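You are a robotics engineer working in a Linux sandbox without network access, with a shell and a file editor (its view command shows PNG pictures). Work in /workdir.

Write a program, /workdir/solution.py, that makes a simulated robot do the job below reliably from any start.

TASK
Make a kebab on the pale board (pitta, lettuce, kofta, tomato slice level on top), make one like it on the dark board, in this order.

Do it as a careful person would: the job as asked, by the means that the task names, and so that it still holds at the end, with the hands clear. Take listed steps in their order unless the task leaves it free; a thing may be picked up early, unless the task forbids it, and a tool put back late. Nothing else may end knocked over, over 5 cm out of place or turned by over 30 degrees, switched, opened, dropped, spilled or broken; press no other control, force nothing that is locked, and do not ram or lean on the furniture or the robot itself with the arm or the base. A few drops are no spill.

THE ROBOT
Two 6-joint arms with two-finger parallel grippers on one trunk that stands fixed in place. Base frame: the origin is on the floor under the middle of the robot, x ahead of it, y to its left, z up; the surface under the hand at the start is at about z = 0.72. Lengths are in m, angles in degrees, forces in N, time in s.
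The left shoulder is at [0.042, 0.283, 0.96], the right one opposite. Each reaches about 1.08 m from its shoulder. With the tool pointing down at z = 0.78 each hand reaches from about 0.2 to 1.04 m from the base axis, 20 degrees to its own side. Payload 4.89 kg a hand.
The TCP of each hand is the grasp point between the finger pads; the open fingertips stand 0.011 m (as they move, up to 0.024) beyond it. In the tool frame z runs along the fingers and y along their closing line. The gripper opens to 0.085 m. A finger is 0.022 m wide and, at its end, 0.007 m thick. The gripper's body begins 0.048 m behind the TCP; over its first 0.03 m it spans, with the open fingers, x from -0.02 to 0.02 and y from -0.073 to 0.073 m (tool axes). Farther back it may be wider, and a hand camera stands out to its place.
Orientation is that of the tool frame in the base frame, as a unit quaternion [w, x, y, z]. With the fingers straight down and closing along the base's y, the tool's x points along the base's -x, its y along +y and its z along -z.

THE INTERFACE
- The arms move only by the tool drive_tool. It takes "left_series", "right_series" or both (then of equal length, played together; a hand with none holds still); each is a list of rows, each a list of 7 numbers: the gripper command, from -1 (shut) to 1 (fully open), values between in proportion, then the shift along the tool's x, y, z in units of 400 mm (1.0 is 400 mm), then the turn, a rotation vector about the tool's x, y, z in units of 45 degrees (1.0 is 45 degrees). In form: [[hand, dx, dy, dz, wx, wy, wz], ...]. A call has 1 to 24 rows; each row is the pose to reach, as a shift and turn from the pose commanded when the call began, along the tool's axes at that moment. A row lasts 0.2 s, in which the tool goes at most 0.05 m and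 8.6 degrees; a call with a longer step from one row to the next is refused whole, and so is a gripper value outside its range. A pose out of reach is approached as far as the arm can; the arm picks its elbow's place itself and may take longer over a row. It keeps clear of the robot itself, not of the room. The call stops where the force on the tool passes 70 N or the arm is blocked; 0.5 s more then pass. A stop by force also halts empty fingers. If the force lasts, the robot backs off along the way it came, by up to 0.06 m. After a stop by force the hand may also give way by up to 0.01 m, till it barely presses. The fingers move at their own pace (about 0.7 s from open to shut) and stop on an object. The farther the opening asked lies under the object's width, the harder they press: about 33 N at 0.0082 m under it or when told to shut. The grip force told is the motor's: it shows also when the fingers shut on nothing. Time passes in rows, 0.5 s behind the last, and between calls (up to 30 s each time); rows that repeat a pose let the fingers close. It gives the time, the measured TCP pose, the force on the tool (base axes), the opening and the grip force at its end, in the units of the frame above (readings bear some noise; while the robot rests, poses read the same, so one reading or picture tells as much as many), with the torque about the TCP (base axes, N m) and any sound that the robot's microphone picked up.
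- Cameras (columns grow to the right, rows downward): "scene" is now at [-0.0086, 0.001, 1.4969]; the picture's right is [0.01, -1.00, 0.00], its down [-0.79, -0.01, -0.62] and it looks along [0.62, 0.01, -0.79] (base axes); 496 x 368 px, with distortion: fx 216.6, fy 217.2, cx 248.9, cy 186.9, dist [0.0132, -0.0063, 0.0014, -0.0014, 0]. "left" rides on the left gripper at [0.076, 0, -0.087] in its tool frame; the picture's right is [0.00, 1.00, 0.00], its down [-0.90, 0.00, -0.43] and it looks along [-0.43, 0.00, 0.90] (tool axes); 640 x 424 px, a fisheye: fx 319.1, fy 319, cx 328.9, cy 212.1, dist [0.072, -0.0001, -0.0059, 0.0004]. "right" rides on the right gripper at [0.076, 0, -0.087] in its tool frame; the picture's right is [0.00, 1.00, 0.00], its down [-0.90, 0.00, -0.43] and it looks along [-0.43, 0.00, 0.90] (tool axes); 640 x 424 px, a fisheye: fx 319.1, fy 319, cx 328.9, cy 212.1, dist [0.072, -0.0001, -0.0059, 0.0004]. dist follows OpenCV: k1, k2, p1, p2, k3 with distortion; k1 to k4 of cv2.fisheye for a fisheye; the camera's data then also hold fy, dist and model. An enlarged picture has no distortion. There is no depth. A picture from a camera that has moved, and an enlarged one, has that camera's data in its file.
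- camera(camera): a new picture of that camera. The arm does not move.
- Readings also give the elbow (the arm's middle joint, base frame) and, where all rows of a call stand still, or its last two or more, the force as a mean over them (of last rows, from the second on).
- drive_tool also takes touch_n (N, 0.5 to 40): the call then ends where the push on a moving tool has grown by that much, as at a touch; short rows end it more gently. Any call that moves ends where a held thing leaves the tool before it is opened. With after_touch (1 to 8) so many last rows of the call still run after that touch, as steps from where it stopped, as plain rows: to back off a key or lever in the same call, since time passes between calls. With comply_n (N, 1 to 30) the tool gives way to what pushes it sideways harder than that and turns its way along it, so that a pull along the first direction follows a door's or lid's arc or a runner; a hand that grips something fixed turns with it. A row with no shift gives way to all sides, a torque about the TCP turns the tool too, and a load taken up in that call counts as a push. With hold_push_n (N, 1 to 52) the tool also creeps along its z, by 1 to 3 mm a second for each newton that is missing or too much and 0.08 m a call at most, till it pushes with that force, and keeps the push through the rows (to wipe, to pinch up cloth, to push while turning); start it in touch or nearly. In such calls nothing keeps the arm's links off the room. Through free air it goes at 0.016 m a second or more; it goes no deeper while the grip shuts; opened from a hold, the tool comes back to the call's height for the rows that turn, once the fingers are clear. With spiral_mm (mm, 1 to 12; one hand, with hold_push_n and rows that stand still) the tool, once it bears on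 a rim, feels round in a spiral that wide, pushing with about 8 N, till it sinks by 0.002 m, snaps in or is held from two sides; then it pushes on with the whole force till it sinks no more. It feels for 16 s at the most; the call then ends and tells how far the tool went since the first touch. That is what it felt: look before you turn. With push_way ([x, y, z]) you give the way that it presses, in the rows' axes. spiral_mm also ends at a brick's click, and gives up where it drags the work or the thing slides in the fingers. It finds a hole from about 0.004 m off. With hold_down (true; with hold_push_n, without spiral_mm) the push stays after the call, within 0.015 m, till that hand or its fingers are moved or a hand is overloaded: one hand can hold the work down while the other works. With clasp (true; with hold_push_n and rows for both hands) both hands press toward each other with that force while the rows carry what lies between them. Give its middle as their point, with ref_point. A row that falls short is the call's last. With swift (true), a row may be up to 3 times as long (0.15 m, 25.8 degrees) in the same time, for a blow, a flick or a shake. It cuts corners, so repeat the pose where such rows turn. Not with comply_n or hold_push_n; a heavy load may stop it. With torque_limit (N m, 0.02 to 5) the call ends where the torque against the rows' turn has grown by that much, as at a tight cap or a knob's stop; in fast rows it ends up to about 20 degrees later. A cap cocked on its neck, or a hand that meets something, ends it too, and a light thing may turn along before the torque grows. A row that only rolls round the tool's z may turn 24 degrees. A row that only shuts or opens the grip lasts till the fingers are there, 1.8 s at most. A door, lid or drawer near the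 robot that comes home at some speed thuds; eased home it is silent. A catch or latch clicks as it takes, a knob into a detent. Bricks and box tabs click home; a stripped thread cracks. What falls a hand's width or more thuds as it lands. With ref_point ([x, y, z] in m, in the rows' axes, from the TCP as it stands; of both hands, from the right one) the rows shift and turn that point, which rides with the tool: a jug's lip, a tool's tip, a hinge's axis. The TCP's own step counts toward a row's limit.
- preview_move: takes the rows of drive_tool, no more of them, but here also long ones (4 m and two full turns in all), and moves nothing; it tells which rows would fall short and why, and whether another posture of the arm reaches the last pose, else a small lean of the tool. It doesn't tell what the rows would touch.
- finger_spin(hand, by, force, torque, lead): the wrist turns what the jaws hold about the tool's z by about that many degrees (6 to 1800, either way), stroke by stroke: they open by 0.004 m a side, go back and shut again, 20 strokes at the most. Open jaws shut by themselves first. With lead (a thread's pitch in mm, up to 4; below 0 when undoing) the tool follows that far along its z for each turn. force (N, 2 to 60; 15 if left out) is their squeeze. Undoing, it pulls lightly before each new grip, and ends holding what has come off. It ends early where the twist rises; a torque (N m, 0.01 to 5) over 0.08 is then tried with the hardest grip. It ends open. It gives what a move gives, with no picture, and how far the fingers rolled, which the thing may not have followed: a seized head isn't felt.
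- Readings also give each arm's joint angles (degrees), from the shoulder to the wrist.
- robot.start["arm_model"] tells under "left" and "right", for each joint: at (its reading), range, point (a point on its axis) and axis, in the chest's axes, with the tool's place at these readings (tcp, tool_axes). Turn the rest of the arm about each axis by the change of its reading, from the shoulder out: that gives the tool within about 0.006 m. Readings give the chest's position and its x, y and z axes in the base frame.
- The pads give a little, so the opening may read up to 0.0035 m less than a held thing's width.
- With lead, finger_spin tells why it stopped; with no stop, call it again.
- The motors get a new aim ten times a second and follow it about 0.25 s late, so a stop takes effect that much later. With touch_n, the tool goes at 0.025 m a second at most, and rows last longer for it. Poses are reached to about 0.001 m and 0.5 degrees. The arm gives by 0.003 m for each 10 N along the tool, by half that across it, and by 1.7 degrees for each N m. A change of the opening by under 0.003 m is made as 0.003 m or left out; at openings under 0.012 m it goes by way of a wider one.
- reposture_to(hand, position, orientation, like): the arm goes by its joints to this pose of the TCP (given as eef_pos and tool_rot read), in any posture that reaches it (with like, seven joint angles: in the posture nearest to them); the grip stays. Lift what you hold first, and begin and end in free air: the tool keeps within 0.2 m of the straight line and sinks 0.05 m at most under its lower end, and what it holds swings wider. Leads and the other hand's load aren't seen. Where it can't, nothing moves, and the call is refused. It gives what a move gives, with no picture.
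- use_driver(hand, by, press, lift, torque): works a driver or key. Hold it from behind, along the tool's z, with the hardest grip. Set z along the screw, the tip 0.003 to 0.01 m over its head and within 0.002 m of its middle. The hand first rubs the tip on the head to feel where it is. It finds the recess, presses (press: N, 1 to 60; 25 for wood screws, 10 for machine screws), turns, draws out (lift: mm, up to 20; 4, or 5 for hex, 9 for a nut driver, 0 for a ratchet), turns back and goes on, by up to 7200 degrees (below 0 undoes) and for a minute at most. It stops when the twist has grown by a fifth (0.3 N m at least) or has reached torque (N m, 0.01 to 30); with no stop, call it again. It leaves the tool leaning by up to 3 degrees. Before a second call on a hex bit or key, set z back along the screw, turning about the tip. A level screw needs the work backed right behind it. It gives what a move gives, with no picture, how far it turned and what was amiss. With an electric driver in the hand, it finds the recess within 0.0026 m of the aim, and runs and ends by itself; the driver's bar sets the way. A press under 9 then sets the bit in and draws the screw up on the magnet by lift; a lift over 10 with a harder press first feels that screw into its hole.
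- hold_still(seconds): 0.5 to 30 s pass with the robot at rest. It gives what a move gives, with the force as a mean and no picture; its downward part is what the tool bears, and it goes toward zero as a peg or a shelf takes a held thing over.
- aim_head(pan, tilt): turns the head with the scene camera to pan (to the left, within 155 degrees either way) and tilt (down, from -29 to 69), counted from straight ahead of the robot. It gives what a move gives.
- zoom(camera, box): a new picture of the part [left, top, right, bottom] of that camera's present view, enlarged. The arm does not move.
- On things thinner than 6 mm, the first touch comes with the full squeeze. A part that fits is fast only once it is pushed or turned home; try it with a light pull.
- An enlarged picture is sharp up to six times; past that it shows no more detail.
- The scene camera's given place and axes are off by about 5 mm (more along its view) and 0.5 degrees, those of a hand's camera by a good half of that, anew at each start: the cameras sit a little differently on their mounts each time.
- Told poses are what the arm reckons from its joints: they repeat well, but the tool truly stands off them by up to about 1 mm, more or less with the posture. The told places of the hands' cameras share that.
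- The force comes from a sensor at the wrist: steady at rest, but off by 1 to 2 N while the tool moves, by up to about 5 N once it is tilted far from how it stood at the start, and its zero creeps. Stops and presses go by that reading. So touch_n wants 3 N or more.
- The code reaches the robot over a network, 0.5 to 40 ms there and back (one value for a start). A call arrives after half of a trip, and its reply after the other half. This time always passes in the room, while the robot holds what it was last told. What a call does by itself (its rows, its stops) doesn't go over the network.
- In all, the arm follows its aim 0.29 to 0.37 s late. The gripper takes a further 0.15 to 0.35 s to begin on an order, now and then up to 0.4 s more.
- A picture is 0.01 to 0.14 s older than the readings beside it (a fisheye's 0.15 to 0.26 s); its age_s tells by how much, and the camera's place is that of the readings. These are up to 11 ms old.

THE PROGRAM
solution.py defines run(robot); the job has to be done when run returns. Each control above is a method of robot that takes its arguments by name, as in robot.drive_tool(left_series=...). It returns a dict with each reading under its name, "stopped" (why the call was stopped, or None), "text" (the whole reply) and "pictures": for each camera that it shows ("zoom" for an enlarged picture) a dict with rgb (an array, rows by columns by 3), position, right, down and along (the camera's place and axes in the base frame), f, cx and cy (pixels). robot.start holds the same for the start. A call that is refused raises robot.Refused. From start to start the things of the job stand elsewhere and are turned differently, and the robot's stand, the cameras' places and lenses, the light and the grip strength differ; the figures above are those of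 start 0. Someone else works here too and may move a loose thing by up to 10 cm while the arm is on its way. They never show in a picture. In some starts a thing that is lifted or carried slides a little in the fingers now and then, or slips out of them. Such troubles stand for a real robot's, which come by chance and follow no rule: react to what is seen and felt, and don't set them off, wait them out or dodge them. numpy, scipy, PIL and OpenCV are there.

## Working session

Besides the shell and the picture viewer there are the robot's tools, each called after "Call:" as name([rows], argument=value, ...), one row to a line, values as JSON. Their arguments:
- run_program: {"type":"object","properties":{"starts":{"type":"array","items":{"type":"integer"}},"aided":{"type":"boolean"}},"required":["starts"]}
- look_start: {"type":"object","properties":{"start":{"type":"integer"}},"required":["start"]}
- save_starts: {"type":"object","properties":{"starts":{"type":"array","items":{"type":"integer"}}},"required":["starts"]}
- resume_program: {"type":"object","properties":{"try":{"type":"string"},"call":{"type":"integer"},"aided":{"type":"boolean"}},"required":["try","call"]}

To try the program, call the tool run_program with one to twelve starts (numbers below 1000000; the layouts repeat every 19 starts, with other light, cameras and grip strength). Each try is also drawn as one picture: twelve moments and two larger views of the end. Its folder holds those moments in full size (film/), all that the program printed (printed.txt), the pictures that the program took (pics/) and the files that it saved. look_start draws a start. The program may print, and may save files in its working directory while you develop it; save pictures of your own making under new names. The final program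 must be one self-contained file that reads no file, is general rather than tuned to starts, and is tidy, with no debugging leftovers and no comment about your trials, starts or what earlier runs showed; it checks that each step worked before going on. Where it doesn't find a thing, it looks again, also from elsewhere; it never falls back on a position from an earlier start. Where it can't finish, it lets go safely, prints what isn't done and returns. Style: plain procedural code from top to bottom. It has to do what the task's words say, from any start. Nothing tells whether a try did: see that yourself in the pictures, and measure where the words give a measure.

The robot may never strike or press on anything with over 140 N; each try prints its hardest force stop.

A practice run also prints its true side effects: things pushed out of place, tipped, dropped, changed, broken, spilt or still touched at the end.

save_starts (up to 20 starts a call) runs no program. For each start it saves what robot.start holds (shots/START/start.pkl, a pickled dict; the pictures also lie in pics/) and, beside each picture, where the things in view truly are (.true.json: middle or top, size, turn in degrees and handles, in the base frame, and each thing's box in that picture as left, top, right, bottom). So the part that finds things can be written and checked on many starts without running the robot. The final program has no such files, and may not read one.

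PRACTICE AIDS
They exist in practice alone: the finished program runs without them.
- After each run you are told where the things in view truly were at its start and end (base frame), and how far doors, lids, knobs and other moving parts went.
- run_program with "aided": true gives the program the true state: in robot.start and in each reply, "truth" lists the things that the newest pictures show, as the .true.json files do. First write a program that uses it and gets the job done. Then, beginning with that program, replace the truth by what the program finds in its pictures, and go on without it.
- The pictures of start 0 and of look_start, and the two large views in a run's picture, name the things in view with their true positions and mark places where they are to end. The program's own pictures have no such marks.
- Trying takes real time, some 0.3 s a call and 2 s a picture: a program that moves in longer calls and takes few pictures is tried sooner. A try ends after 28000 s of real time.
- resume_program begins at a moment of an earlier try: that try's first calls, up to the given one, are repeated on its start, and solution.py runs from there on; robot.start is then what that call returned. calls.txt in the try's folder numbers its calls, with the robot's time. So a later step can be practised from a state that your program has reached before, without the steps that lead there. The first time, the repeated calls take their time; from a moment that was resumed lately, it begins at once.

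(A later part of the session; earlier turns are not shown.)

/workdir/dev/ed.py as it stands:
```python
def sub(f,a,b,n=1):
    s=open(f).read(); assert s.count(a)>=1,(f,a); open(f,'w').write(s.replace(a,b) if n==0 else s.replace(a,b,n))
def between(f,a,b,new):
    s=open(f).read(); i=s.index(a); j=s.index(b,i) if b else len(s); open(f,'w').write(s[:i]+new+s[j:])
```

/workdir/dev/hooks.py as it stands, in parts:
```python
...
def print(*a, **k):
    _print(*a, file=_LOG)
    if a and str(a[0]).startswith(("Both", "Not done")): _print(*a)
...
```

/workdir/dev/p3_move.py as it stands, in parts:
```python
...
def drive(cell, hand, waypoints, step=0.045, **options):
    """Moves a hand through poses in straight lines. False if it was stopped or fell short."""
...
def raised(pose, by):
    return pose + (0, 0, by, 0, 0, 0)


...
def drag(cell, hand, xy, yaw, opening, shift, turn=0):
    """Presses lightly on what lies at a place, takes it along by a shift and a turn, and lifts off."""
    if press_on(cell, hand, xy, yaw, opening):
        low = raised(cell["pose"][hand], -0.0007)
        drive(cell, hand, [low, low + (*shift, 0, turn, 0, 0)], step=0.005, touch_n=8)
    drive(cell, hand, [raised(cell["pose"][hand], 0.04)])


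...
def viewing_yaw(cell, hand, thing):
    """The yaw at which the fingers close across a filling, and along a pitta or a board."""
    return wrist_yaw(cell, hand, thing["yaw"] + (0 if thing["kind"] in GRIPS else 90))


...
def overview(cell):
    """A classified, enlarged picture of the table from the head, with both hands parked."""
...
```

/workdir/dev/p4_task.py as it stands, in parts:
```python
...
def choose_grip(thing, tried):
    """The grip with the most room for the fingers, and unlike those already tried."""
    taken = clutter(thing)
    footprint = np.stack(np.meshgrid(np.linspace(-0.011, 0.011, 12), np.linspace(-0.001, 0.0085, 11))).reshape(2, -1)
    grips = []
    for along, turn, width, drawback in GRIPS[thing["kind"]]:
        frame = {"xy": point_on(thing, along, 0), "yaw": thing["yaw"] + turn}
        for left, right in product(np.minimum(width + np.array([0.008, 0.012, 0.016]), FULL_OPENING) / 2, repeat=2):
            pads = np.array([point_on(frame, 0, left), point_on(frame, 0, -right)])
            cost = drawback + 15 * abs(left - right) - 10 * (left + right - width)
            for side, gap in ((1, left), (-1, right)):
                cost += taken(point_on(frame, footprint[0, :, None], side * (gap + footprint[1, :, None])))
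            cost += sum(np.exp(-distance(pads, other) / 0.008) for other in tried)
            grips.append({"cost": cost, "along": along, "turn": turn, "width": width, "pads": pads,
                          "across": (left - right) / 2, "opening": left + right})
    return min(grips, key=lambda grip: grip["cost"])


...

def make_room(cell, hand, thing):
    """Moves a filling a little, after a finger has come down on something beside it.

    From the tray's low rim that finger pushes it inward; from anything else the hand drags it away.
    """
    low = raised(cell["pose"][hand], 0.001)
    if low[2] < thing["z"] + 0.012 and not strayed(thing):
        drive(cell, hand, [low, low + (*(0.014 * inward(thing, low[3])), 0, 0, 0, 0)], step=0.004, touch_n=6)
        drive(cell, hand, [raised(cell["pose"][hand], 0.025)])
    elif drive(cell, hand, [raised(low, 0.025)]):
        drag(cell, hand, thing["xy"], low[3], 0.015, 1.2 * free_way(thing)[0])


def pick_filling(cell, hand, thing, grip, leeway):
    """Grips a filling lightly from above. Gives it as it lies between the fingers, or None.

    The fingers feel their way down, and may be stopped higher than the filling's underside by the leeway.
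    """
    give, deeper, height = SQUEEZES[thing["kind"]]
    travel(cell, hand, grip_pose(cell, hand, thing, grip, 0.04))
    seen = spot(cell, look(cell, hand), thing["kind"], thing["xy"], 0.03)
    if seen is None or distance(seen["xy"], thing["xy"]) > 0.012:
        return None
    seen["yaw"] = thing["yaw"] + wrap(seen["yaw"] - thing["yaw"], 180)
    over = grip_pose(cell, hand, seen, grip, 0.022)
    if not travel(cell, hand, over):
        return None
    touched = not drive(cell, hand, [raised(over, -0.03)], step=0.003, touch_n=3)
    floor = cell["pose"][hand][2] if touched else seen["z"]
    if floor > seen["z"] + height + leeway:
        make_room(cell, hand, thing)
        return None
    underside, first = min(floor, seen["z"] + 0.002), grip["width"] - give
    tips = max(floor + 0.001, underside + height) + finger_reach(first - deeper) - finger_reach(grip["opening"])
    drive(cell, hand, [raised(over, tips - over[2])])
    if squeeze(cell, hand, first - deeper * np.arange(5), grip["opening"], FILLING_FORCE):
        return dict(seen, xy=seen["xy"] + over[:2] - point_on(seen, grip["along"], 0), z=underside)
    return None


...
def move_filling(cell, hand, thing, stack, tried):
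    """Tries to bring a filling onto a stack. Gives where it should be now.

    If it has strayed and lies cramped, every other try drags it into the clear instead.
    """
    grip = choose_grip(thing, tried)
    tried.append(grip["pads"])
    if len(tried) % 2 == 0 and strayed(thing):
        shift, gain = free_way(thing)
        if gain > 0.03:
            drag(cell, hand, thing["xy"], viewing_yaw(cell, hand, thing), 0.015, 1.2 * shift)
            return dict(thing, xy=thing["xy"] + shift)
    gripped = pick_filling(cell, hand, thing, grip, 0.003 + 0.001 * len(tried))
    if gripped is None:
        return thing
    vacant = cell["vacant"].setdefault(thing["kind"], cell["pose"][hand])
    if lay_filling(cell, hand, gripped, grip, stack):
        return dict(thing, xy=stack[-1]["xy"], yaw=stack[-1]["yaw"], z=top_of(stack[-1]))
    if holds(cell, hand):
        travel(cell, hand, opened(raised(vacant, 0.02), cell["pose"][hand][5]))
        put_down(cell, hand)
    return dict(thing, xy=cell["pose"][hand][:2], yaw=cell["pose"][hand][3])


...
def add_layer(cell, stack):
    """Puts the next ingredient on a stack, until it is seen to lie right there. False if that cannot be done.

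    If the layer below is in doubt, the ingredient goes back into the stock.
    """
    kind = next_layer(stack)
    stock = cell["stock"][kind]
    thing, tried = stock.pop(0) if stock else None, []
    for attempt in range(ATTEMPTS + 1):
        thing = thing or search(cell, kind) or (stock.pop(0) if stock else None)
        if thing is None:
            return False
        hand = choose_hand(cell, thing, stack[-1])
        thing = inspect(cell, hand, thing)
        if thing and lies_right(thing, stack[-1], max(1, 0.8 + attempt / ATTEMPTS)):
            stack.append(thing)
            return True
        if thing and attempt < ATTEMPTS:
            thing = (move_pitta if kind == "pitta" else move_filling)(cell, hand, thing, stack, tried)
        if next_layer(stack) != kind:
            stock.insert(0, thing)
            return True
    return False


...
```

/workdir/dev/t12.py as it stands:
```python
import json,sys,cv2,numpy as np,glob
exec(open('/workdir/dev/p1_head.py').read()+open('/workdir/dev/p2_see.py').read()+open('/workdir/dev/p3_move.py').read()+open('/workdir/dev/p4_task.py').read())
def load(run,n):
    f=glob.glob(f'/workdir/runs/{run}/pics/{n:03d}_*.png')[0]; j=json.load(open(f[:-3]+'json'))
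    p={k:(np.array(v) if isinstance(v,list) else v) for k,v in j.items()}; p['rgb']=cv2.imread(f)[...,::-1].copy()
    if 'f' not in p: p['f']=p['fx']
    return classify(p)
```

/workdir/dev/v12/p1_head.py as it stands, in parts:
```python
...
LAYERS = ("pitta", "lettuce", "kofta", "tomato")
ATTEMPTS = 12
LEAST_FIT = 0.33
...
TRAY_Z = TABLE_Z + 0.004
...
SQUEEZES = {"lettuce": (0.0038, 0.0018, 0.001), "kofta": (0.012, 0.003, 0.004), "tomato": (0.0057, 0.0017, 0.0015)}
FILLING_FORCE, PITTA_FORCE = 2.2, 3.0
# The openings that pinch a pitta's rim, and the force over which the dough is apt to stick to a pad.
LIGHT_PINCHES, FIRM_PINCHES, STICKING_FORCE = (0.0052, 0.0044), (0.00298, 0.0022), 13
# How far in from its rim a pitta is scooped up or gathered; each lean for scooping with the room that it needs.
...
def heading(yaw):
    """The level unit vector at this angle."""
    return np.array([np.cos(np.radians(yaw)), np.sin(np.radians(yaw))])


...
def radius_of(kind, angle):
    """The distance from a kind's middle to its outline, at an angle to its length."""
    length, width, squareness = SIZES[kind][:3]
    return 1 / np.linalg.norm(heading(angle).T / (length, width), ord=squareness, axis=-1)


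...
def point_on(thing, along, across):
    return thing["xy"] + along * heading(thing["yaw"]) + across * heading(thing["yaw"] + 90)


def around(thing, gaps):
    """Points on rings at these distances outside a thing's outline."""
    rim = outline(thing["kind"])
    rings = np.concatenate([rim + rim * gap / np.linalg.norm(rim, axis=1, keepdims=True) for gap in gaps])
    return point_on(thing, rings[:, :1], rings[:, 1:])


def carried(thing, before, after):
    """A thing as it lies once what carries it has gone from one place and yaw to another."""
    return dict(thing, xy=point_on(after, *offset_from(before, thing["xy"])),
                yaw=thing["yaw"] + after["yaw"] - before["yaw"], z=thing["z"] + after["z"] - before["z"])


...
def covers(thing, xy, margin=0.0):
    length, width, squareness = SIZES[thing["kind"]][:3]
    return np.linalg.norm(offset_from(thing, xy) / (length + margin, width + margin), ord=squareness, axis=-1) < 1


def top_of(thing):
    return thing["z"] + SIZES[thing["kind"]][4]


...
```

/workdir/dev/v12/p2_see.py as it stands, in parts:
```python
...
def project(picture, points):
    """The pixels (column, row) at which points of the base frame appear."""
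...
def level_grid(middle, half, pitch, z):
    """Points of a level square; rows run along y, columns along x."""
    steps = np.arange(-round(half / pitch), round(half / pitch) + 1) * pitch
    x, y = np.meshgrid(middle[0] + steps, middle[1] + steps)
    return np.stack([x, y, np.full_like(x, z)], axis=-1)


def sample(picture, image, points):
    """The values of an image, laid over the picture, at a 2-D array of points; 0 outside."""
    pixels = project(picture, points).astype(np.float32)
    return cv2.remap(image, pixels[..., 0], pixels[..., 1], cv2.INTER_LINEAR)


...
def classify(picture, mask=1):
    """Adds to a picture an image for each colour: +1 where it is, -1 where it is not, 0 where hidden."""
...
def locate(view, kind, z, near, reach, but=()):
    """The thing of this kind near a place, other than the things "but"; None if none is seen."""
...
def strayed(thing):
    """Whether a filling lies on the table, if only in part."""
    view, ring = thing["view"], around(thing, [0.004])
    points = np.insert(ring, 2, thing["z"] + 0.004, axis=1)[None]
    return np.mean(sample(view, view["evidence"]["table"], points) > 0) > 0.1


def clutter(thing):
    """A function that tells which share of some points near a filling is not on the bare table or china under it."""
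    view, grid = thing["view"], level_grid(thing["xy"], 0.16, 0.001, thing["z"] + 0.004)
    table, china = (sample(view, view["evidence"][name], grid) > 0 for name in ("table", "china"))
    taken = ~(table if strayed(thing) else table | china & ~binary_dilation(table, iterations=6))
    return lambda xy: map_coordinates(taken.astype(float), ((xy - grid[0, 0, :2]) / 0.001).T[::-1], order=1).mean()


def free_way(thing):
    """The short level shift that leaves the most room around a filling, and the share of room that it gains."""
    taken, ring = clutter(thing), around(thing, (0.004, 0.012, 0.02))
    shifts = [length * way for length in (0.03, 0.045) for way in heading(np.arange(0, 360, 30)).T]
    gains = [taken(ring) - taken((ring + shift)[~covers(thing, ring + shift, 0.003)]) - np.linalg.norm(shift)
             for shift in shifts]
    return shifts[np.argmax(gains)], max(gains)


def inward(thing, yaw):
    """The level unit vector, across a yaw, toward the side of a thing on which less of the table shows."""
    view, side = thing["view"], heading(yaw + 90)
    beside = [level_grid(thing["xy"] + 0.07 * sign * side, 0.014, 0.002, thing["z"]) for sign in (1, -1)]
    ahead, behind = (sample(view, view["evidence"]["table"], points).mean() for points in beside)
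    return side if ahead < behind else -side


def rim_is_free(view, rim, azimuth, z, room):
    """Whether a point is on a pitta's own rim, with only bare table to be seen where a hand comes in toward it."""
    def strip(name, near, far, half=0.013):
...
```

View /tmp/a.png

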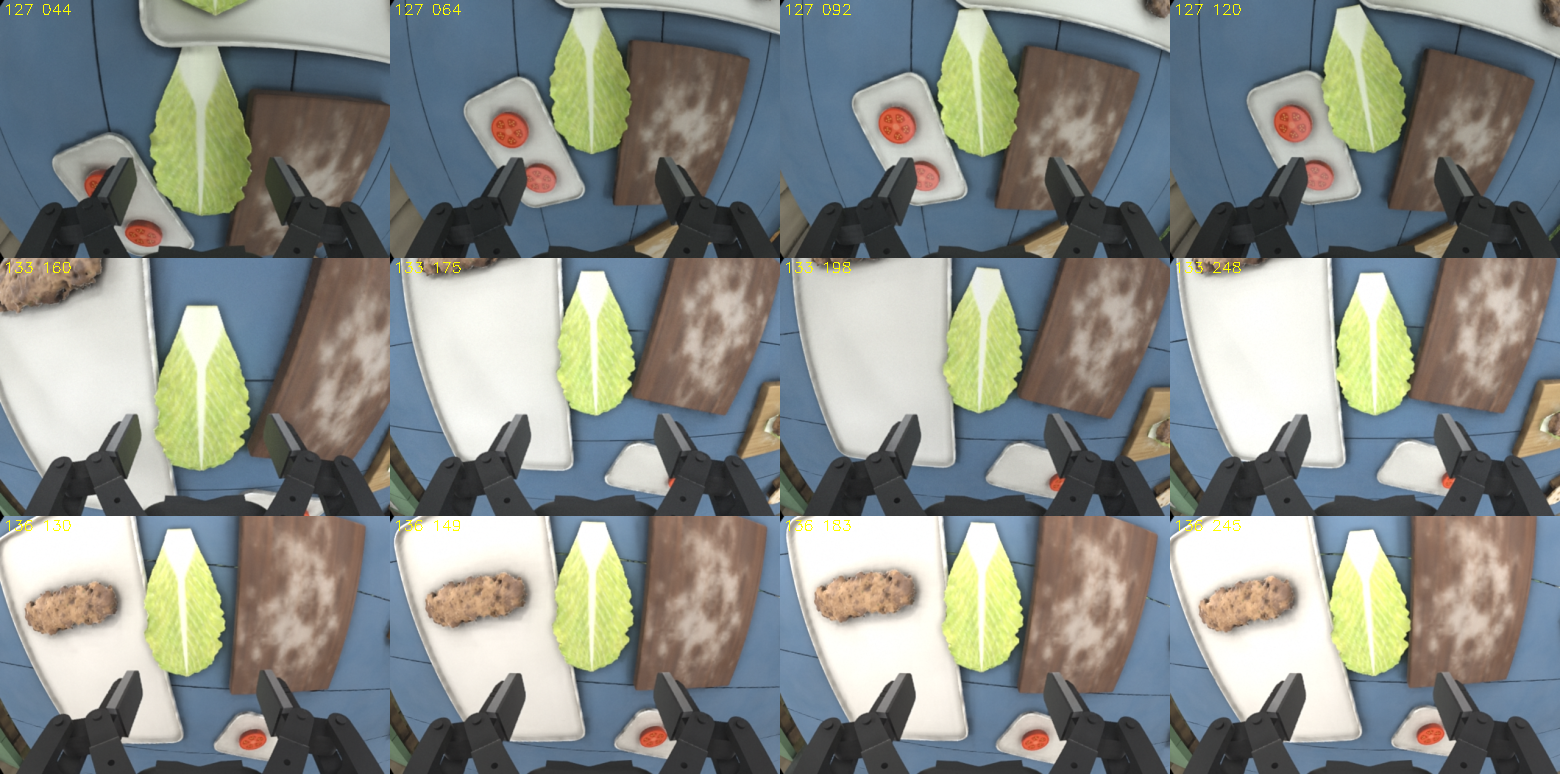

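```bash
cd /workdir/dev; cat > ed14.py <<'E'
from ed import sub, between
between('p1_head.py','def around(','def carried(','''def around(thing, gaps):
    """Points on rings at these distances outside a thing."""
    angles = np.arange(0, 360, 5)
    rings = np.hstack([(radius_of(thing["kind"], angles) + gap) * heading(angles) for gap in gaps]).T
    return point_on(thing, rings[:, :1], rings[:, 1:])


''')
between('p2_see.py','def clutter(','def inward(','''def clutter(thing):
    """A function that tells for points near a filling: 0 on the bare table or china that it lies on, else 1."""
    view, grid = thing["view"], level_grid(thing["xy"], 0.27, 0.001, thing["z"] + 0.004)
    table, china = (sample(view, view["evidence"][name], grid) > 0 for name in ("table", "china"))
    taken = 1.0 - (table if strayed(thing) else table | china & ~binary_dilation(table, iterations=6))
    return lambda xy: map_coordinates(taken, ((xy - grid[0, 0, :2]) / 0.001).T[::-1], order=1)


def cramped(thing):
    """Whether other things stand close around a filling."""
    return clutter(thing)(around(thing, FINGER_ROOM)).mean() > 0.08


def free_way(thing):
    """The level shift that takes a filling, by a short and open way, to where there is room around it."""
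    taken, room, body = clutter(thing), around(thing, FINGER_ROOM), around(thing, [-0.003])

    def cost(shift):
        swept = np.concatenate([body + share * shift for share in np.linspace(0.2, 1, 5)])
        there, on_the_way = (np.mean(taken(xy) * ~covers(thing, xy, 0.006)) for xy in (room + shift, swept))
        return there + 3 * on_the_way + 0.7 * np.linalg.norm(shift)

    return min((length * way for length in np.arange(0.03, 0.16, 0.02) for way in heading(np.arange(0, 360, 10)).T),
               key=cost)


''')
sub('p1_head.py','FILLING_FORCE, PITTA_FORCE = 2.2, 3.0\n','FILLING_FORCE, PITTA_FORCE = 2.2, 3.0\nFINGER_ROOM = (0.004, 0.012, 0.02)  # the distances from a filling at which a finger needs a bare floor\n')
sub('p1_head.py','ATTEMPTS = 12','ATTEMPTS = 20')
sub('p4_task.py','max(1, 0.8 + attempt / ATTEMPTS)','np.clip(0.8 + attempt / 12, 1, 1.6)')
sub('p4_task.py','side * (gap + footprint[1, :, None])))','side * (gap + footprint[1, :, None]))).mean()')
between('p4_task.py','def make_room(','def pick_filling(','''def push_inward(cell, hand, thing):
    """Pushes a filling a little into its tray with the finger that has come down on the tray's rim."""
    low = raised(cell["pose"][hand], 0.001)
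    drive(cell, hand, [low, low + (*(0.014 * inward(thing, low[3])), 0, 0, 0, 0)], step=0.004, touch_n=6)


def drag_clear(cell, hand, thing):
    """Drags a filling to where the head sees room around it. Gives where it should be now."""
    view = overview(cell)
    shift = free_way(dict(locate(view, thing["kind"], thing["z"], thing["xy"], 0.02) or thing, view=view))
    drag(cell, hand, thing["xy"], viewing_yaw(cell, hand, thing), 0.015, shift * (1 + 0.007 / np.linalg.norm(shift)))
    return dict(thing, xy=thing["xy"] + shift)


''')
sub('p4_task.py','''        make_room(cell, hand, thing)
        return None
''','''        if floor < seen["z"] + 0.011 and not strayed(thing):
            push_inward(cell, hand, thing)
        drive(cell, hand, [raised(cell["pose"][hand], 0.025)])
        return None
''')
between('p4_task.py','    If it has strayed and lies cramped','    if gripped is None:','''    If it lies cramped, and has strayed or resists, every other try drags it into the clear instead.
    """
    grip = choose_grip(thing, tried)
    tried.append(grip["pads"])
    on_a_layer = thing["z"] > top_of(stack[0])
    if len(tried) % 2 == 0 and (strayed(thing) or len(tried) > 2) and not on_a_layer and cramped(thing):
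        return drag_clear(cell, hand, thing)
    gripped = pick_filling(cell, hand, thing, grip, 0.003 + 0.001 * min(len(tried), 8))
''')
E
python ed14.py; cat > t18.py <<'E'
exec(open('/workdir/dev/t12.py').read())
import pickle,time
ims=[]
for s,ns in ((127,(21,22,23,24,25)),(126,(21,22,23,24,25)),(131,(21,22,23,24,25)),(128,(153,154,155,156))):
    for n in ns:
        try: d=pickle.load(open(f'/workdir/runs/117_start{s}/view{n:03d}.pkl','rb'))
        except FileNotFoundError: continue
        if d['mask'] is not None: continue
        p=dict(d['picture'],rgb=cv2.imdecode(d['png'],1)); v=classify(p); im=p['rgb'][...,::-1].copy()
        T=d['truth']
        for t in T:
            if 'lettuce' not in t['name']: continue
            th=locate(v,'lettuce',TRAY_Z,np.array(t['centre'][:2]),0.03)
            if not th: continue
            th['view']=v; t0=time.time(); sh=free_way(th); print(s,n,th['xy'],strayed(th),cramped(th),sh,time.time()-t0)
            for q,c in ((around(th,[0]),(0,255,255)),(around(th,[0])+sh,(0,0,255))):
                cv2.polylines(im,[project(p,np.insert(q,2,0.728,axis=1)).round().astype(np.int32)],True,c,1)
        ims.append(cv2.resize(im,(780,340))); break
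while len(ims)%2: ims.append(ims[0]*0)
cv2.imwrite('/tmp/a.png',np.vstack([np.hstack(ims[i:i+2]) for i in range(0,len(ims),2)]))
E
python t18.py; python t14.py | cut -c1-300
```

```text
127 24 [ 0.599 -0.136] False True [0.04924039 0.00868241] 0.09733319282531738
127 24 [ 0.663 -0.298] False True [-0.01928363 -0.02298133] 0.08493304252624512
126 24 [ 0.684 -0.306] True True [0.03078181 0.08457234] 0.06978940963745117
126 24 [ 0.805 -0.468] False True [-0.02598076  0.015     ] 0.07038354873657227
131 24 [ 0.705 -0.3  ] True True [3.061617e-18 5.000000e-02] 0.07620859146118164
131 24 [ 0.828 -0.457] False True [-0.04698463 -0.01710101] 0.08448457717895508
128 156 [ 0.826 -0.374] False True [-0.12802501  0.02257426] 0.07809710502624512
lettuce 27 [('lettuce', 0.12, '127', 71), ('lettuce', 0.12, '127', 80), ('lettuce', 0.12, '127', 193), ('lettuce', 0.12, '133', 194), ('lettuce', 0.12, '135', 79), ('lettuce', 0.12, '139', 189), ('lettuce', 0.12, '146', 192), ('lettuce', 0.11, '126', 190), ('lettuce', 0.11, '129', 190), ('lettuce', 
kofta 6 [('kofta', 0.0, '132', 89), ('kofta', 0.0, '136', 86), ('kofta', 0.0, '136', 205), ('kofta', 0.0, '138', 213), ('kofta', 0.0, '142', 98), ('kofta', 0.0, '142', 222)]
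tomato 6 [('tomato', 0.0, '128', 123), ('tomato', 0.0, '135', 235), ('tomato', 0.0, '137', 112), ('tomato', 0.0, '138', 110), ('tomato', 0.0, '138', 232), ('tomato', 0.0, '143', 228)]
```

View /tmp/a.png

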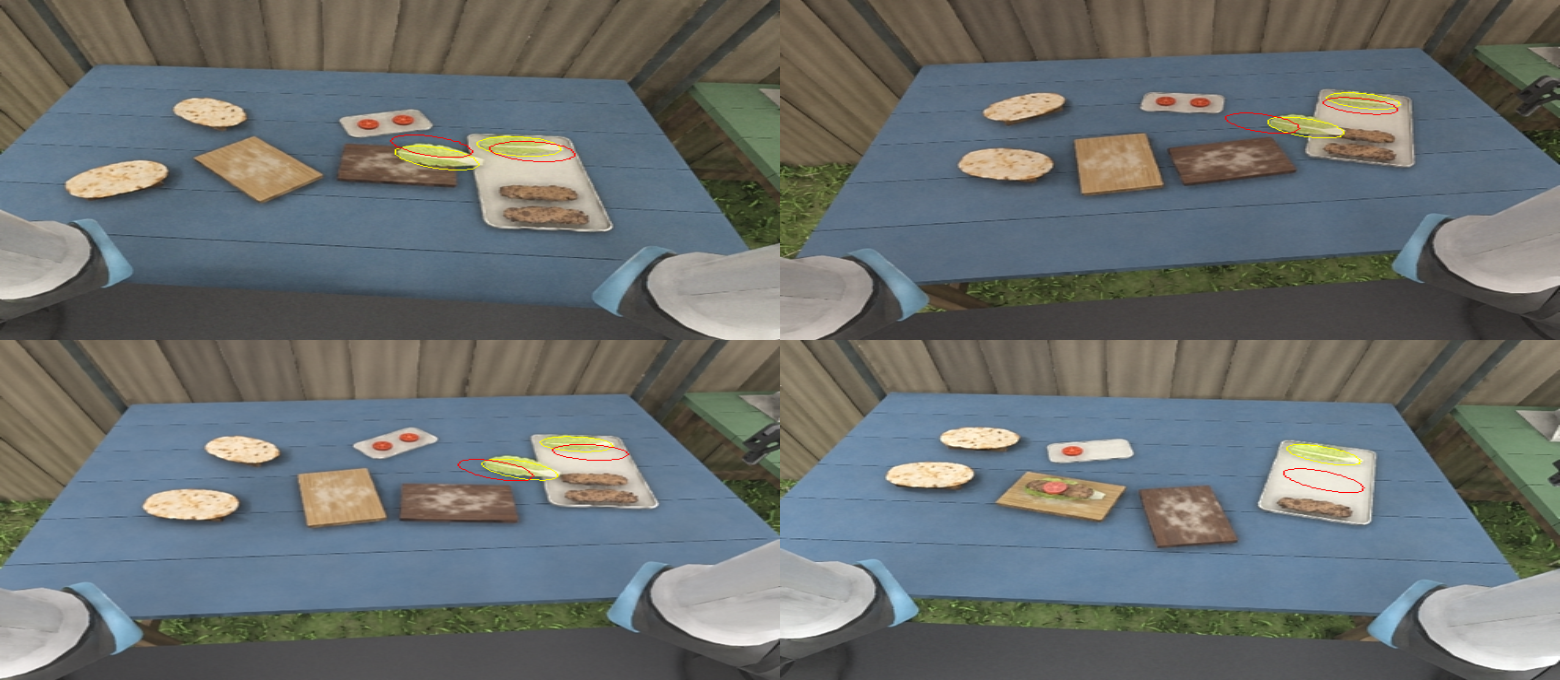

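```bash
cd /workdir/dev; wc -l p1_head.py p2_see.py p3_move.py p4_task.py; cat build.sh; cat p1_head.py p2_see.py
```

```text
  193 p1_head.py
  263 p2_see.py
  295 p3_move.py
  446 p4_task.py
 1197 total
#!/bin/bash
cd /workdir/dev
cat p1_head.py p2_see.py p3_move.py p4_task.py "$@" > /workdir/solution.py
python -m py_compile /workdir/solution.py && wc -l /workdir/solution.py
"""Makes a kebab on the pale board, then one like it on the dark board.

A hand's pose is an array [x, y, z, yaw, lean, opening]: the point midway between the fingertips,
the turn about the vertical and the lean about the tool's x axis in degrees, and the opening.
A thing is a dict of its kind, its middle "xy", its "yaw" and the height "z" on which it rests.
A stack is a list of things: a board and the layers on it. The stock holds the ingredients that are still to be used.
"cell" is a dict of the robot and of all that is known about it and about the table.
"""
from functools import lru_cache
from itertools import product

import cv2
import numpy as np
from scipy.ndimage import binary_dilation, binary_erosion, map_coordinates
from scipy.spatial.transform import Rotation

BOARDS = ("pale board", "dark board")
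LAYERS = ("pitta", "lettuce", "kofta", "tomato")
ATTEMPTS = 20
LEAST_FIT = 0.33
FLAT_PITTA_AREA = 0.0105

# Heights in the base frame.
TABLE_Z = 0.72
TRAY_Z = TABLE_Z + 0.004
TRIVET_Z = TABLE_Z + 0.028
CARRY_Z = TABLE_Z + 0.10
HANG_Z = TABLE_Z + 0.27

PARKED = {"left": (0.45, 0.56, 1.0), "right": (0.45, -0.56, 1.0)}
TABLE_MIDDLE = np.array([0.65, -0.03])
FULL_OPENING = 0.085
REACH = 0.92  # from an arm's upright axis, with the tool pointing down

# For each kind: half length, half width and squareness of its outline, the height of that
# outline over what it rests on, and by how much it raises the next layer.
SIZES = {
    "pale board": (0.105, 0.070, 30, 0.018, 0.018),
    "dark board": (0.105, 0.070, 30, 0.018, 0.018),
    "pitta": (0.0845, 0.0545, 2.1, 0.004, 0.007),
    "lettuce": (0.080, 0.042, 2, 0.011, 0.0045),
    "kofta": (0.067, 0.023, 4, 0.010, 0.018),
    "tomato": (0.0225, 0.0225, 2, 0.006, 0.008),
}
# Half of a leaf's green blade, from the notch of its white stalk to its tip.
BLADE = [(-0.030, 0.002), (-0.058, 0.018), (-0.050, 0.024), (-0.040, 0.029), (-0.020, 0.036), (0.0, 0.041),
         (0.020, 0.042), (0.040, 0.040), (0.060, 0.029), (0.070, 0.018), (0.079, 0.002)]

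# The grips on each filling: the place along it, the turn of the hand, its width there and a drawback.
GRIPS = {
    "lettuce": [(-0.006, 0, 0.078, 0), (-0.018, 0, 0.075, 0.3), (0.02, 0, 0.08, 0.5), (-0.038, 0, 0.063, 1.2),
                (0.058, 0, 0.07, 1.4)],
    "kofta": [(0, 0, 0.042, 0), (0.02, 0, 0.042, 0.4), (-0.02, 0, 0.042, 0.4)],
    "tomato": [(0, turn, 0.045, abs(turn) / 300) for turn in (0, 30, -30, 60, -60, 90)],
}
# For each filling: how far under its width the first light squeeze goes, how much deeper each further one,
# and the fingertips' height over its underside.
SQUEEZES = {"lettuce": (0.0038, 0.0018, 0.001), "kofta": (0.012, 0.003, 0.004), "tomato": (0.0057, 0.0017, 0.0015)}
FILLING_FORCE, PITTA_FORCE = 2.2, 3.0
FINGER_ROOM = (0.004, 0.012, 0.02)  # the distances from a filling at which a finger needs a bare floor
# The openings that pinch a pitta's rim, and the force over which the dough is apt to stick to a pad.
LIGHT_PINCHES, FIRM_PINCHES, STICKING_FORCE = (0.0052, 0.0044), (0.00298, 0.0022), 13
# How far in from its rim a pitta is scooped up or gathered; each lean for scooping with the room that it needs.
SCOOP_DEPTH, GATHER_DEPTH = 0.018, 0.025
SCOOPS = ((60, 0.15), (52, 0.15), (44, 0.03))
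# The way of the fingers that lay a pitta, in shares of its free length back from its far end and up from the board,
# and the share of their last lean. Hanging dough stretches, and tucks under unless it meets the board on a slant.
DRAPE = [(-0.2, 1.6, 0.1), (-0.2, 1.45, 0.1), (0.05, 1.2, 0.15), (0.28, 1.04, 0.25), (0.5, 0.88, 0.4),
         (0.71, 0.71, 0.55), (0.87, 0.5, 0.7), (0.97, 0.26, 0.85), (1.0, 0.0, 1.0)]
# How far each layer may lie from the middle of the one below, along it and across it.
TOLERANCE = {"pitta": (0.02, 0.016), "lettuce": (0.02, 0.012), "kofta": (0.02, 0.012), "tomato": (0.02, 0.007)}

# Colours relative to the table's, so that light and colour cast drop out:
# mean and spread of log(red / green), log(blue / green) and log(green).
TABLE_RGB = np.array([100.0, 128.0, 158.0])
DARK_OFFSET = -14  # the value to which the sRGB curve would fall in no light
COLOURS = [
    ("table", (0.00, 0.00, -0.15), (0.06, 0.06, 0.50)),
    ("china", (0.235, -0.235, 0.45), (0.025, 0.028, 0.30)),
    ("china", (0.23, -0.34, 0.18), (0.022, 0.055, 0.14)),
    ("trivet", (0.50, -0.60, -0.15), (0.05, 0.07, 0.20)),
    ("pale board", (0.38, -0.46, 0.27), (0.03, 0.05, 0.13)),
    ("dark board", (0.42, -0.33, -0.20), (0.04, 0.03, 0.22)),
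    ("dark board", (0.33, -0.28, 0.12), (0.03, 0.025, 0.15)),
    ("pitta", (0.31, -0.36, 0.56), (0.05, 0.06, 0.12)),
    ("pitta", (0.24, -0.31, 0.56), (0.035, 0.035, 0.08)),
    ("lettuce", (0.17, -0.72, 0.50), (0.05, 0.10, 0.30)),
    ("kofta", (0.43, -0.42, 0.00), (0.035, 0.04, 0.16)),
    ("tomato", (0.90, -0.48, -0.15), (0.17, 0.18, 0.35)),
]


# ---------------------------------------------------------------- geometry

def heading(yaw):
    """The level unit vector at this angle."""
    return np.array([np.cos(np.radians(yaw)), np.sin(np.radians(yaw))])


def azimuth_of(way):
    return np.degrees(np.arctan2(way[1], way[0]))


def wrap(angle, period=360):
    return (angle + period / 2) % period - period / 2


def distance(a, b):
    return float(np.linalg.norm(np.subtract(a, b)))


def radius_of(kind, angle):
    """The distance from a kind's middle to its outline, at an angle to its length."""
    length, width, squareness = SIZES[kind][:3]
    return 1 / np.linalg.norm(heading(angle).T / (length, width), ord=squareness, axis=-1)


def outline(kind):
    """The outline of a kind as a polygon, with its length along x."""
    if kind == "lettuce":
        return np.array(BLADE + [(x, -y) for x, y in reversed(BLADE)])
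    angles = np.arange(0, 360, 2)
    return (radius_of(kind, angles) * heading(angles)).T


def offset_from(thing, xy):
    """Points along and across a thing, counted from its middle."""
    return (xy - thing["xy"]) @ np.array([heading(thing["yaw"]), heading(thing["yaw"] + 90)]).T


def point_on(thing, along, across):
    return thing["xy"] + along * heading(thing["yaw"]) + across * heading(thing["yaw"] + 90)


def around(thing, gaps):
    """Points on rings at these distances outside a thing."""
    angles = np.arange(0, 360, 5)
    rings = np.hstack([(radius_of(thing["kind"], angles) + gap) * heading(angles) for gap in gaps]).T
    return point_on(thing, rings[:, :1], rings[:, 1:])


def carried(thing, before, after):
    """A thing as it lies once what carries it has gone from one place and yaw to another."""
    return dict(thing, xy=point_on(after, *offset_from(before, thing["xy"])),
                yaw=thing["yaw"] + after["yaw"] - before["yaw"], z=thing["z"] + after["z"] - before["z"])


def place_of(pose):
    return {"xy": pose[:2], "z": pose[2], "yaw": pose[3]}


def covers(thing, xy, margin=0.0):
    length, width, squareness = SIZES[thing["kind"]][:3]
    return np.linalg.norm(offset_from(thing, xy) / (length + margin, width + margin), ord=squareness, axis=-1) < 1


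def top_of(thing):
    return thing["z"] + SIZES[thing["kind"]][4]


def next_layer(stack):
    """What is to go on a stack next; None once it is a kebab."""
    return (*LAYERS, None)[len(stack) - 1]


def finger_reach(opening):
    """How far the fingertips stand beyond the TCP; they swing forward as they shut."""
    return np.interp(opening, (0, 0.015, 0.03, 0.045, 0.06, 0.07, 0.085),
                     (0.024, 0.024, 0.0234, 0.0216, 0.0188, 0.0162, 0.011))


def upright(xy, z, yaw, opening):
    return np.array([xy[0], xy[1], z, yaw, 0.0, opening])


def leaning(xy, z, azimuth, lean, opening):
    """The pose that points along an azimuth with the inner edge of its lower fingertip at a place."""
    forward, up = opening / 2 * heading(abs(lean))
    return np.array([*(xy + forward * heading(azimuth)), z + up, wrap(azimuth - 90 * np.sign(lean)), lean, opening])


def tool_frame(pose):
    """The TCP's position and rotation matrix for a pose."""
    axes = Rotation.from_euler("ZX", pose[3:5], degrees=True).as_matrix() @ np.diag([-1.0, 1.0, -1.0])
    return pose[:3] - finger_reach(pose[5]) * axes[:, 2], axes


def read_frame(reading, hand):
    """The TCP's position and rotation matrix in a reading."""
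    quaternion = np.roll(reading[hand + "_tool_rot"], -1)
    return np.array(reading[hand + "_eef_pos"]), Rotation.from_quat(quaternion).as_matrix()


# ---------------------------------------------------------------- seeing

def project(picture, points):
    """The pixels (column, row) at which points of the base frame appear."""
    rays = np.asarray(points) - picture["position"]
    x, y, z = rays @ picture["right"], rays @ picture["down"], rays @ picture["along"]
    dist = picture.get("dist")
    if picture.get("model") == "fisheye":
        radius = np.hypot(x, y) + 1e-9
        angle = np.arctan2(radius, z)
        scale = angle * np.polyval([*dist[::-1], 1], angle ** 2) / radius
    else:
        scale = 1 / np.maximum(z, 1e-3)
        if dist is not None:
            scale = scale * np.polyval([dist[1], dist[0], 1], (x * x + y * y) * scale ** 2)
    return np.stack([picture["cx"] + picture["f"] * x * scale,
                     picture["cy"] + picture.get("fy", picture["f"]) * y * scale], axis=-1)


def level_grid(middle, half, pitch, z):
    """Points of a level square; rows run along y, columns along x."""
    steps = np.arange(-round(half / pitch), round(half / pitch) + 1) * pitch
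    x, y = np.meshgrid(middle[0] + steps, middle[1] + steps)
    return np.stack([x, y, np.full_like(x, z)], axis=-1)


def sample(picture, image, points):
    """The values of an image, laid over the picture, at a 2-D array of points; 0 outside."""
    pixels = project(picture, points).astype(np.float32)
    return cv2.remap(image, pixels[..., 0], pixels[..., 1], cv2.INTER_LINEAR)


def table_colour(picture):
    """The colour in which a camera sees the blue table."""
    rgb = sample(picture, picture["rgb"], level_grid(TABLE_MIDDLE, 0.4, 0.01, TABLE_Z)).reshape(-1, 3).astype(float)
    blue = rgb[(rgb[:, 2] > 1.15 * rgb[:, 0]) & (rgb[:, 2] > rgb[:, 1])]
    if len(blue) == 0:
        return TABLE_RGB
    return np.median(blue[blue[:, 2] > 0.6 * np.percentile(blue[:, 2], 95)], axis=0)


def mount_error(reading, hand):
    """How far a hand's camera sits off its told place (tool axes), from the fingers' light flanks."""
    picture = reading["pictures"][hand]
    position, axes = read_frame(reading, hand)
    grey = cv2.GaussianBlur(picture["rgb"].mean(axis=2), (0, 0), 1.0)
    inner, outer, root = reading[hand + "_width"] / 2 + 0.002, reading[hand + "_width"] / 2 + 0.007, -0.0265
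    marks = []
    for side in (-1, 1):
        for light in (-1, 1):
            inset = 0.0007 * light
            marks += [(0.011, side * y, z, light) for y in (inner + inset, outer - inset)
                      for z in np.linspace(-0.024, 0, 9)]
            marks += [(0.011, side * y, root + inset, light) for y in np.linspace(inner + 0.001, outer - 0.001, 6)]
    marks = np.array(marks)
    best = np.zeros(3)
    for span, count in ((0.011, 27), (0.001, 11)):
        steps = np.linspace(-span, span, count)
        shifts = best + np.stack(np.meshgrid(steps, steps, steps), axis=-1).reshape(-1, 3)
        pixels = project(picture, position + (marks[:, :3] - shifts[:, None]) @ axes.T)
        contrast = map_coordinates(grey, [pixels[..., 1], pixels[..., 0]], order=1) @ marks[:, 3]
        best = shifts[contrast.argmax()]
    return best


def gripper_mask(picture, reading, hand):
    """1 where a hand's camera sees past its own gripper, else 0."""
    position, axes = read_frame(reading, hand)
    half = reading[hand + "_width"] / 2
    tip = finger_reach(2 * half)
    mask = np.ones(picture["rgb"].shape[:2], np.uint8)
    for side in (-1, 1):
        sections = [(0.011, half, half + 0.008, tip), (0.011, half, half + 0.012, tip - 0.036),
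                    (0.016, half - 0.004, half + 0.021, tip - 0.046), (0.020, 0.005, half + 0.03, -0.058)]
        for pair in zip(sections, sections[1:]):
            corners = [(x, side * y, z) for depth, near, far, z in pair for x in (-depth, depth) for y in (near, far)]
            pixels = project(picture, position + np.array(corners) @ axes.T)
            cv2.fillConvexPoly(mask, cv2.convexHull(pixels.round().astype(np.int32)), 0)
    return cv2.erode(mask, np.ones((5, 5), np.uint8))


def exposed(rgb, table_rgb):
    """Colours as they would be if the table showed in its usual one. Values less the dark offset scale with light."""
    return (rgb - DARK_OFFSET) * (TABLE_RGB - DARK_OFFSET) / (table_rgb - DARK_OFFSET) + DARK_OFFSET


def colour_features(rgb):
    red, green, blue = np.moveaxis(np.log(np.maximum(rgb, 1) / TABLE_RGB).astype(np.float32), -1, 0)
    return red - green, blue - green, green


def classify(picture, mask=1):
    """Adds to a picture an image for each colour: +1 where it is, -1 where it is not, 0 where hidden."""
    table_rgb = table_colour(picture)
    features = colour_features(exposed(cv2.GaussianBlur(picture["rgb"].astype(np.float32), (0, 0), 1.0), table_rgb))
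    weights = {}
    for name, (red, blue, level), spreads in COLOURS:
        rgb = TABLE_RGB * np.exp([level + red, level, level + blue])
        means = colour_features(np.minimum(rgb, exposed(255, table_rgb)))
        misfit = sum(((value - mean) / spread) ** 2 for value, mean, spread in zip(features, means, spreads))
        weights[name] = weights.get(name, 0) + (1 + misfit / 6) ** -5
    total = sum(weights.values()) + 1e-4
    # Amid a kofta's own colour, the browns of wood are its shade and its shine; beside bread, white is bread.
    amid = cv2.morphologyEx(cv2.GaussianBlur(weights["kofta"] / total, (0, 0), 2), cv2.MORPH_CLOSE, np.ones((31, 31)))
    weights["kofta"] += np.minimum(1.3 * amid, 1) * sum(weights[wood] for wood in (*BOARDS, "trivet"))
    bleached = cv2.GaussianBlur(weights["pitta"] / total, (0, 0), 10) * (picture["rgb"][..., 0] > 247)
    weights["pitta"] += np.clip(5 * bleached, 0.3, 1) * weights["china"]
    return dict(picture, evidence={name: ((2 * weight / total - 1) * mask).astype(np.float32)
                                   for name, weight in weights.items()})


@lru_cache(maxsize=None)
def template(kind, pitch):
    """Weights that add up to +1/2 on a band inside a kind's outline and to -1/2 on one outside."""
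    half = int((np.linalg.norm(outline(kind), axis=1).max() + 0.012) / pitch)
    fine = np.zeros((8 * half + 4, 8 * half + 4), np.uint8)
    cv2.fillPoly(fine, [np.round((outline(kind) * 4 / pitch + 4 * half + 1.5) * 16).astype(np.int32)], 1, shift=4)
    depth = (cv2.distanceTransform(fine, cv2.DIST_L2, 5) - cv2.distanceTransform(1 - fine, cv2.DIST_L2, 5)) * pitch / 4
    inside, outside = (depth > 0) & (depth < 0.014), (depth < 0) & (depth > -0.008)
    weights = (inside / inside.sum() - outside / outside.sum()).astype(np.float32)
    return 8 * cv2.resize(weights, None, fx=0.25, fy=0.25, interpolation=cv2.INTER_AREA)


def match(view, kind, z, middle, reach, pitch, yaws, but):
    """For each place within reach of a middle: the place, how well the kind fits there and at which yaw."""
    weights = template(kind, pitch)
    half = weights.shape[0] // 2
    grid = level_grid(middle, (round(reach / pitch) + half) * pitch, pitch, z + SIZES[kind][3])
    evidence = sample(view, view["evidence"][kind], grid)
    for other in but:
        evidence[covers(other, grid[..., :2], 0.006)] = -1
    fits = np.array([cv2.matchTemplate(
        evidence, cv2.warpAffine(weights, cv2.getRotationMatrix2D((half, half), -float(yaw), 1), weights.shape),
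        cv2.TM_CCORR) for yaw in yaws])
    return grid[half:-half, half:-half, :2].reshape(-1, 2), fits.max(axis=0).ravel(), yaws[fits.argmax(axis=0).ravel()]


def fit_of(view, thing):
    """How well a view shows a thing at about its noted place."""
    yaws = thing["yaw"] + np.arange(-6.0, 7.0, 3)
    return match(view, thing["kind"], thing["z"], thing["xy"], 0.009, 0.003, yaws, ())[1].max()


def locate(view, kind, z, near, reach, but=()):
    """The thing of this kind near a place, other than the things "but"; None if none is seen."""
    yaws = np.arange(0, {"tomato": 1, "lettuce": 360}.get(kind, 180), 6.0)
    places, fits, yaws = match(view, kind, z, near, reach, 0.003, yaws, but)
    best = np.argmax(fits - 0.25 * np.linalg.norm(places - near, axis=1) / max(reach, 0.12))
    places, fits, yaws = match(view, kind, z, places[best], 0.006, 0.001, yaws[best] + np.arange(-6.0, 7.0), but)
    best = fits.argmax()
    if fits[best] < LEAST_FIT:
        return None
    return {"kind": kind, "xy": places[best], "yaw": yaws[best], "z": z, "fit": float(fits[best])}


def find_bread(view, z, near, reach, but=()):
    """The patch of pitta nearest to a place, whatever its shape, with the corners of its rim; or None.

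    Its browned spots tell it from china. The flour on a pale board is a smaller patch, with far more brown in it.
    """
    grid = level_grid(near, reach + 0.1, 0.002, z)
    evidence = cv2.GaussianBlur(sample(view, view["evidence"]["pitta"], grid), (0, 0), 1.0)
    browned = sample(view, view["evidence"]["pale board"], grid) > -0.6
    for other in but:
        evidence[covers(other, grid[..., :2], 0.012)] = -1
    bread = cv2.morphologyEx((evidence > 0.05).astype(np.uint8), cv2.MORPH_CLOSE, np.ones((3, 3), np.uint8))
    bread = cv2.morphologyEx(bread, cv2.MORPH_OPEN, cv2.getStructuringElement(cv2.MORPH_ELLIPSE, (7, 7)))
    patches = []
    for contour in cv2.findContours(bread, cv2.RETR_EXTERNAL, cv2.CHAIN_APPROX_NONE)[0]:
        hull = cv2.convexHull(contour)
        inside = cv2.fillConvexPoly(np.zeros_like(bread), hull, 1) > 0
        points, area = grid[inside][:, :2], inside.sum() * 0.002 ** 2
        if not 0.0045 < area < 0.025 or distance(points.mean(axis=0), near) > reach:
            continue
        dough, spots = evidence[inside].mean(), browned[binary_erosion(inside, iterations=2)].mean()
        if dough > 0.25 and spots > 0.026 and (spots < dough / 3 or area > 0.009):
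            yaw = azimuth_of(np.linalg.eigh(np.cov(points.T))[1][:, 1])
            corners = cv2.approxPolyDP(hull, 1.5, True)[:, 0]
            patches.append({"kind": "pitta", "xy": points.mean(axis=0), "yaw": yaw, "z": z,
                            "rim": grid[corners[:, 1], corners[:, 0], :2], "area": area})
    return min(patches, key=lambda patch: distance(patch["xy"], near), default=None)


def strayed(thing):
    """Whether a filling lies on the table, if only in part."""
    view, ring = thing["view"], around(thing, [0.004])
    points = np.insert(ring, 2, thing["z"] + 0.004, axis=1)[None]
    return np.mean(sample(view, view["evidence"]["table"], points) > 0) > 0.1


def clutter(thing):
    """A function that tells for points near a filling: 0 on the bare table or china that it lies on, else 1."""
    view, grid = thing["view"], level_grid(thing["xy"], 0.27, 0.001, thing["z"] + 0.004)
    table, china = (sample(view, view["evidence"][name], grid) > 0 for name in ("table", "china"))
    taken = 1.0 - (table if strayed(thing) else table | china & ~binary_dilation(table, iterations=6))
    return lambda xy: map_coordinates(taken, ((xy - grid[0, 0, :2]) / 0.001).T[::-1], order=1)


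def cramped(thing):
    """Whether other things stand close around a filling."""
    return clutter(thing)(around(thing, FINGER_ROOM)).mean() > 0.08


def free_way(thing):
    """The level shift that takes a filling, by a short and open way, to where there is room around it."""
    taken, room, body = clutter(thing), around(thing, FINGER_ROOM), around(thing, [-0.003])

    def cost(shift):
        swept = np.concatenate([body + share * shift for share in np.linspace(0.2, 1, 5)])
        there, on_the_way = (np.mean(taken(xy) * ~covers(thing, xy, 0.006)) for xy in (room + shift, swept))
        return there + 3 * on_the_way + 0.7 * np.linalg.norm(shift)

    return min((length * way for length in np.arange(0.03, 0.16, 0.02) for way in heading(np.arange(0, 360, 10)).T),
               key=cost)


def inward(thing, yaw):
    """The level unit vector, across a yaw, toward the side of a thing on which less of the table shows."""
    view, side = thing["view"], heading(yaw + 90)
    beside = [level_grid(thing["xy"] + 0.07 * sign * side, 0.014, 0.002, thing["z"]) for sign in (1, -1)]
    ahead, behind = (sample(view, view["evidence"]["table"], points).mean() for points in beside)
    return side if ahead < behind else -side


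def rim_is_free(view, rim, azimuth, z, room):
    """Whether a point is on a pitta's own rim, with only bare table to be seen where a hand comes in toward it."""
    def strip(name, near, far, half=0.013):
        out, across = np.meshgrid(np.linspace(near, far, 25), np.linspace(-half, half, 13))
        xy = rim - out[..., None] * heading(azimuth) + across[..., None] * heading(azimuth + 90)
        return sample(view, view["evidence"][name], np.dstack([xy, np.full_like(out, z)]))

    way, beside = strip("table", 0.006, room), strip("table", 0.003, 0.02, 0.02)
    bare = np.sum(way < 0) < 0.04 * np.sum(way > 0) and np.sum(beside < 0) < 0.16 * np.sum(beside > 0)
    return bare and np.mean(strip("trivet", -0.008, 0.004) > 0) < 0.12


def bread_on_fingers(view, pose):
    """Whether a pitta shows, if only edge on, right under the fingertips of an upright hand."""
    across, down = np.meshgrid(np.linspace(-0.012, 0.012, 49), np.linspace(0.006, 0.035, 30))
    xy = pose[:2] + across[..., None] * heading(pose[3] + 90)
    bread, browned = (sample(view, view["evidence"][name], np.dstack([xy, pose[2] - down])).max(axis=1)
                      for name in ("pitta", "pale board"))
    return np.mean(bread > 0) > 0.3 and np.mean(browned > -0.6) > 0.1


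def measure_rim(views, middle, azimuth):
    """The distance from a pitta's middle back along an azimuth to its rim, and the rim's height.

    The rim's height is the one at which two views agree on that distance.
    """
    heights = np.arange(TABLE_Z - 0.01, TABLE_Z + 0.05, 0.001)
    out, z = np.meshgrid(np.arange(0.03, 0.125, 0.0005), heights)
    radii = []
    for view in views:
        table = 0
        for across in np.linspace(-0.008, 0.008, 5):
            xy = middle - out[..., None] * heading(azimuth) + across * heading(azimuth + 90)
            table = table + sample(view, view["evidence"]["table"], np.dstack([xy, z]))
        radii.append(out[0, np.cumsum(table, axis=1).argmin(axis=1)])
    best = np.abs(radii[0] - radii[1]).argmin()
    return radii[0][best], heights[best]
```

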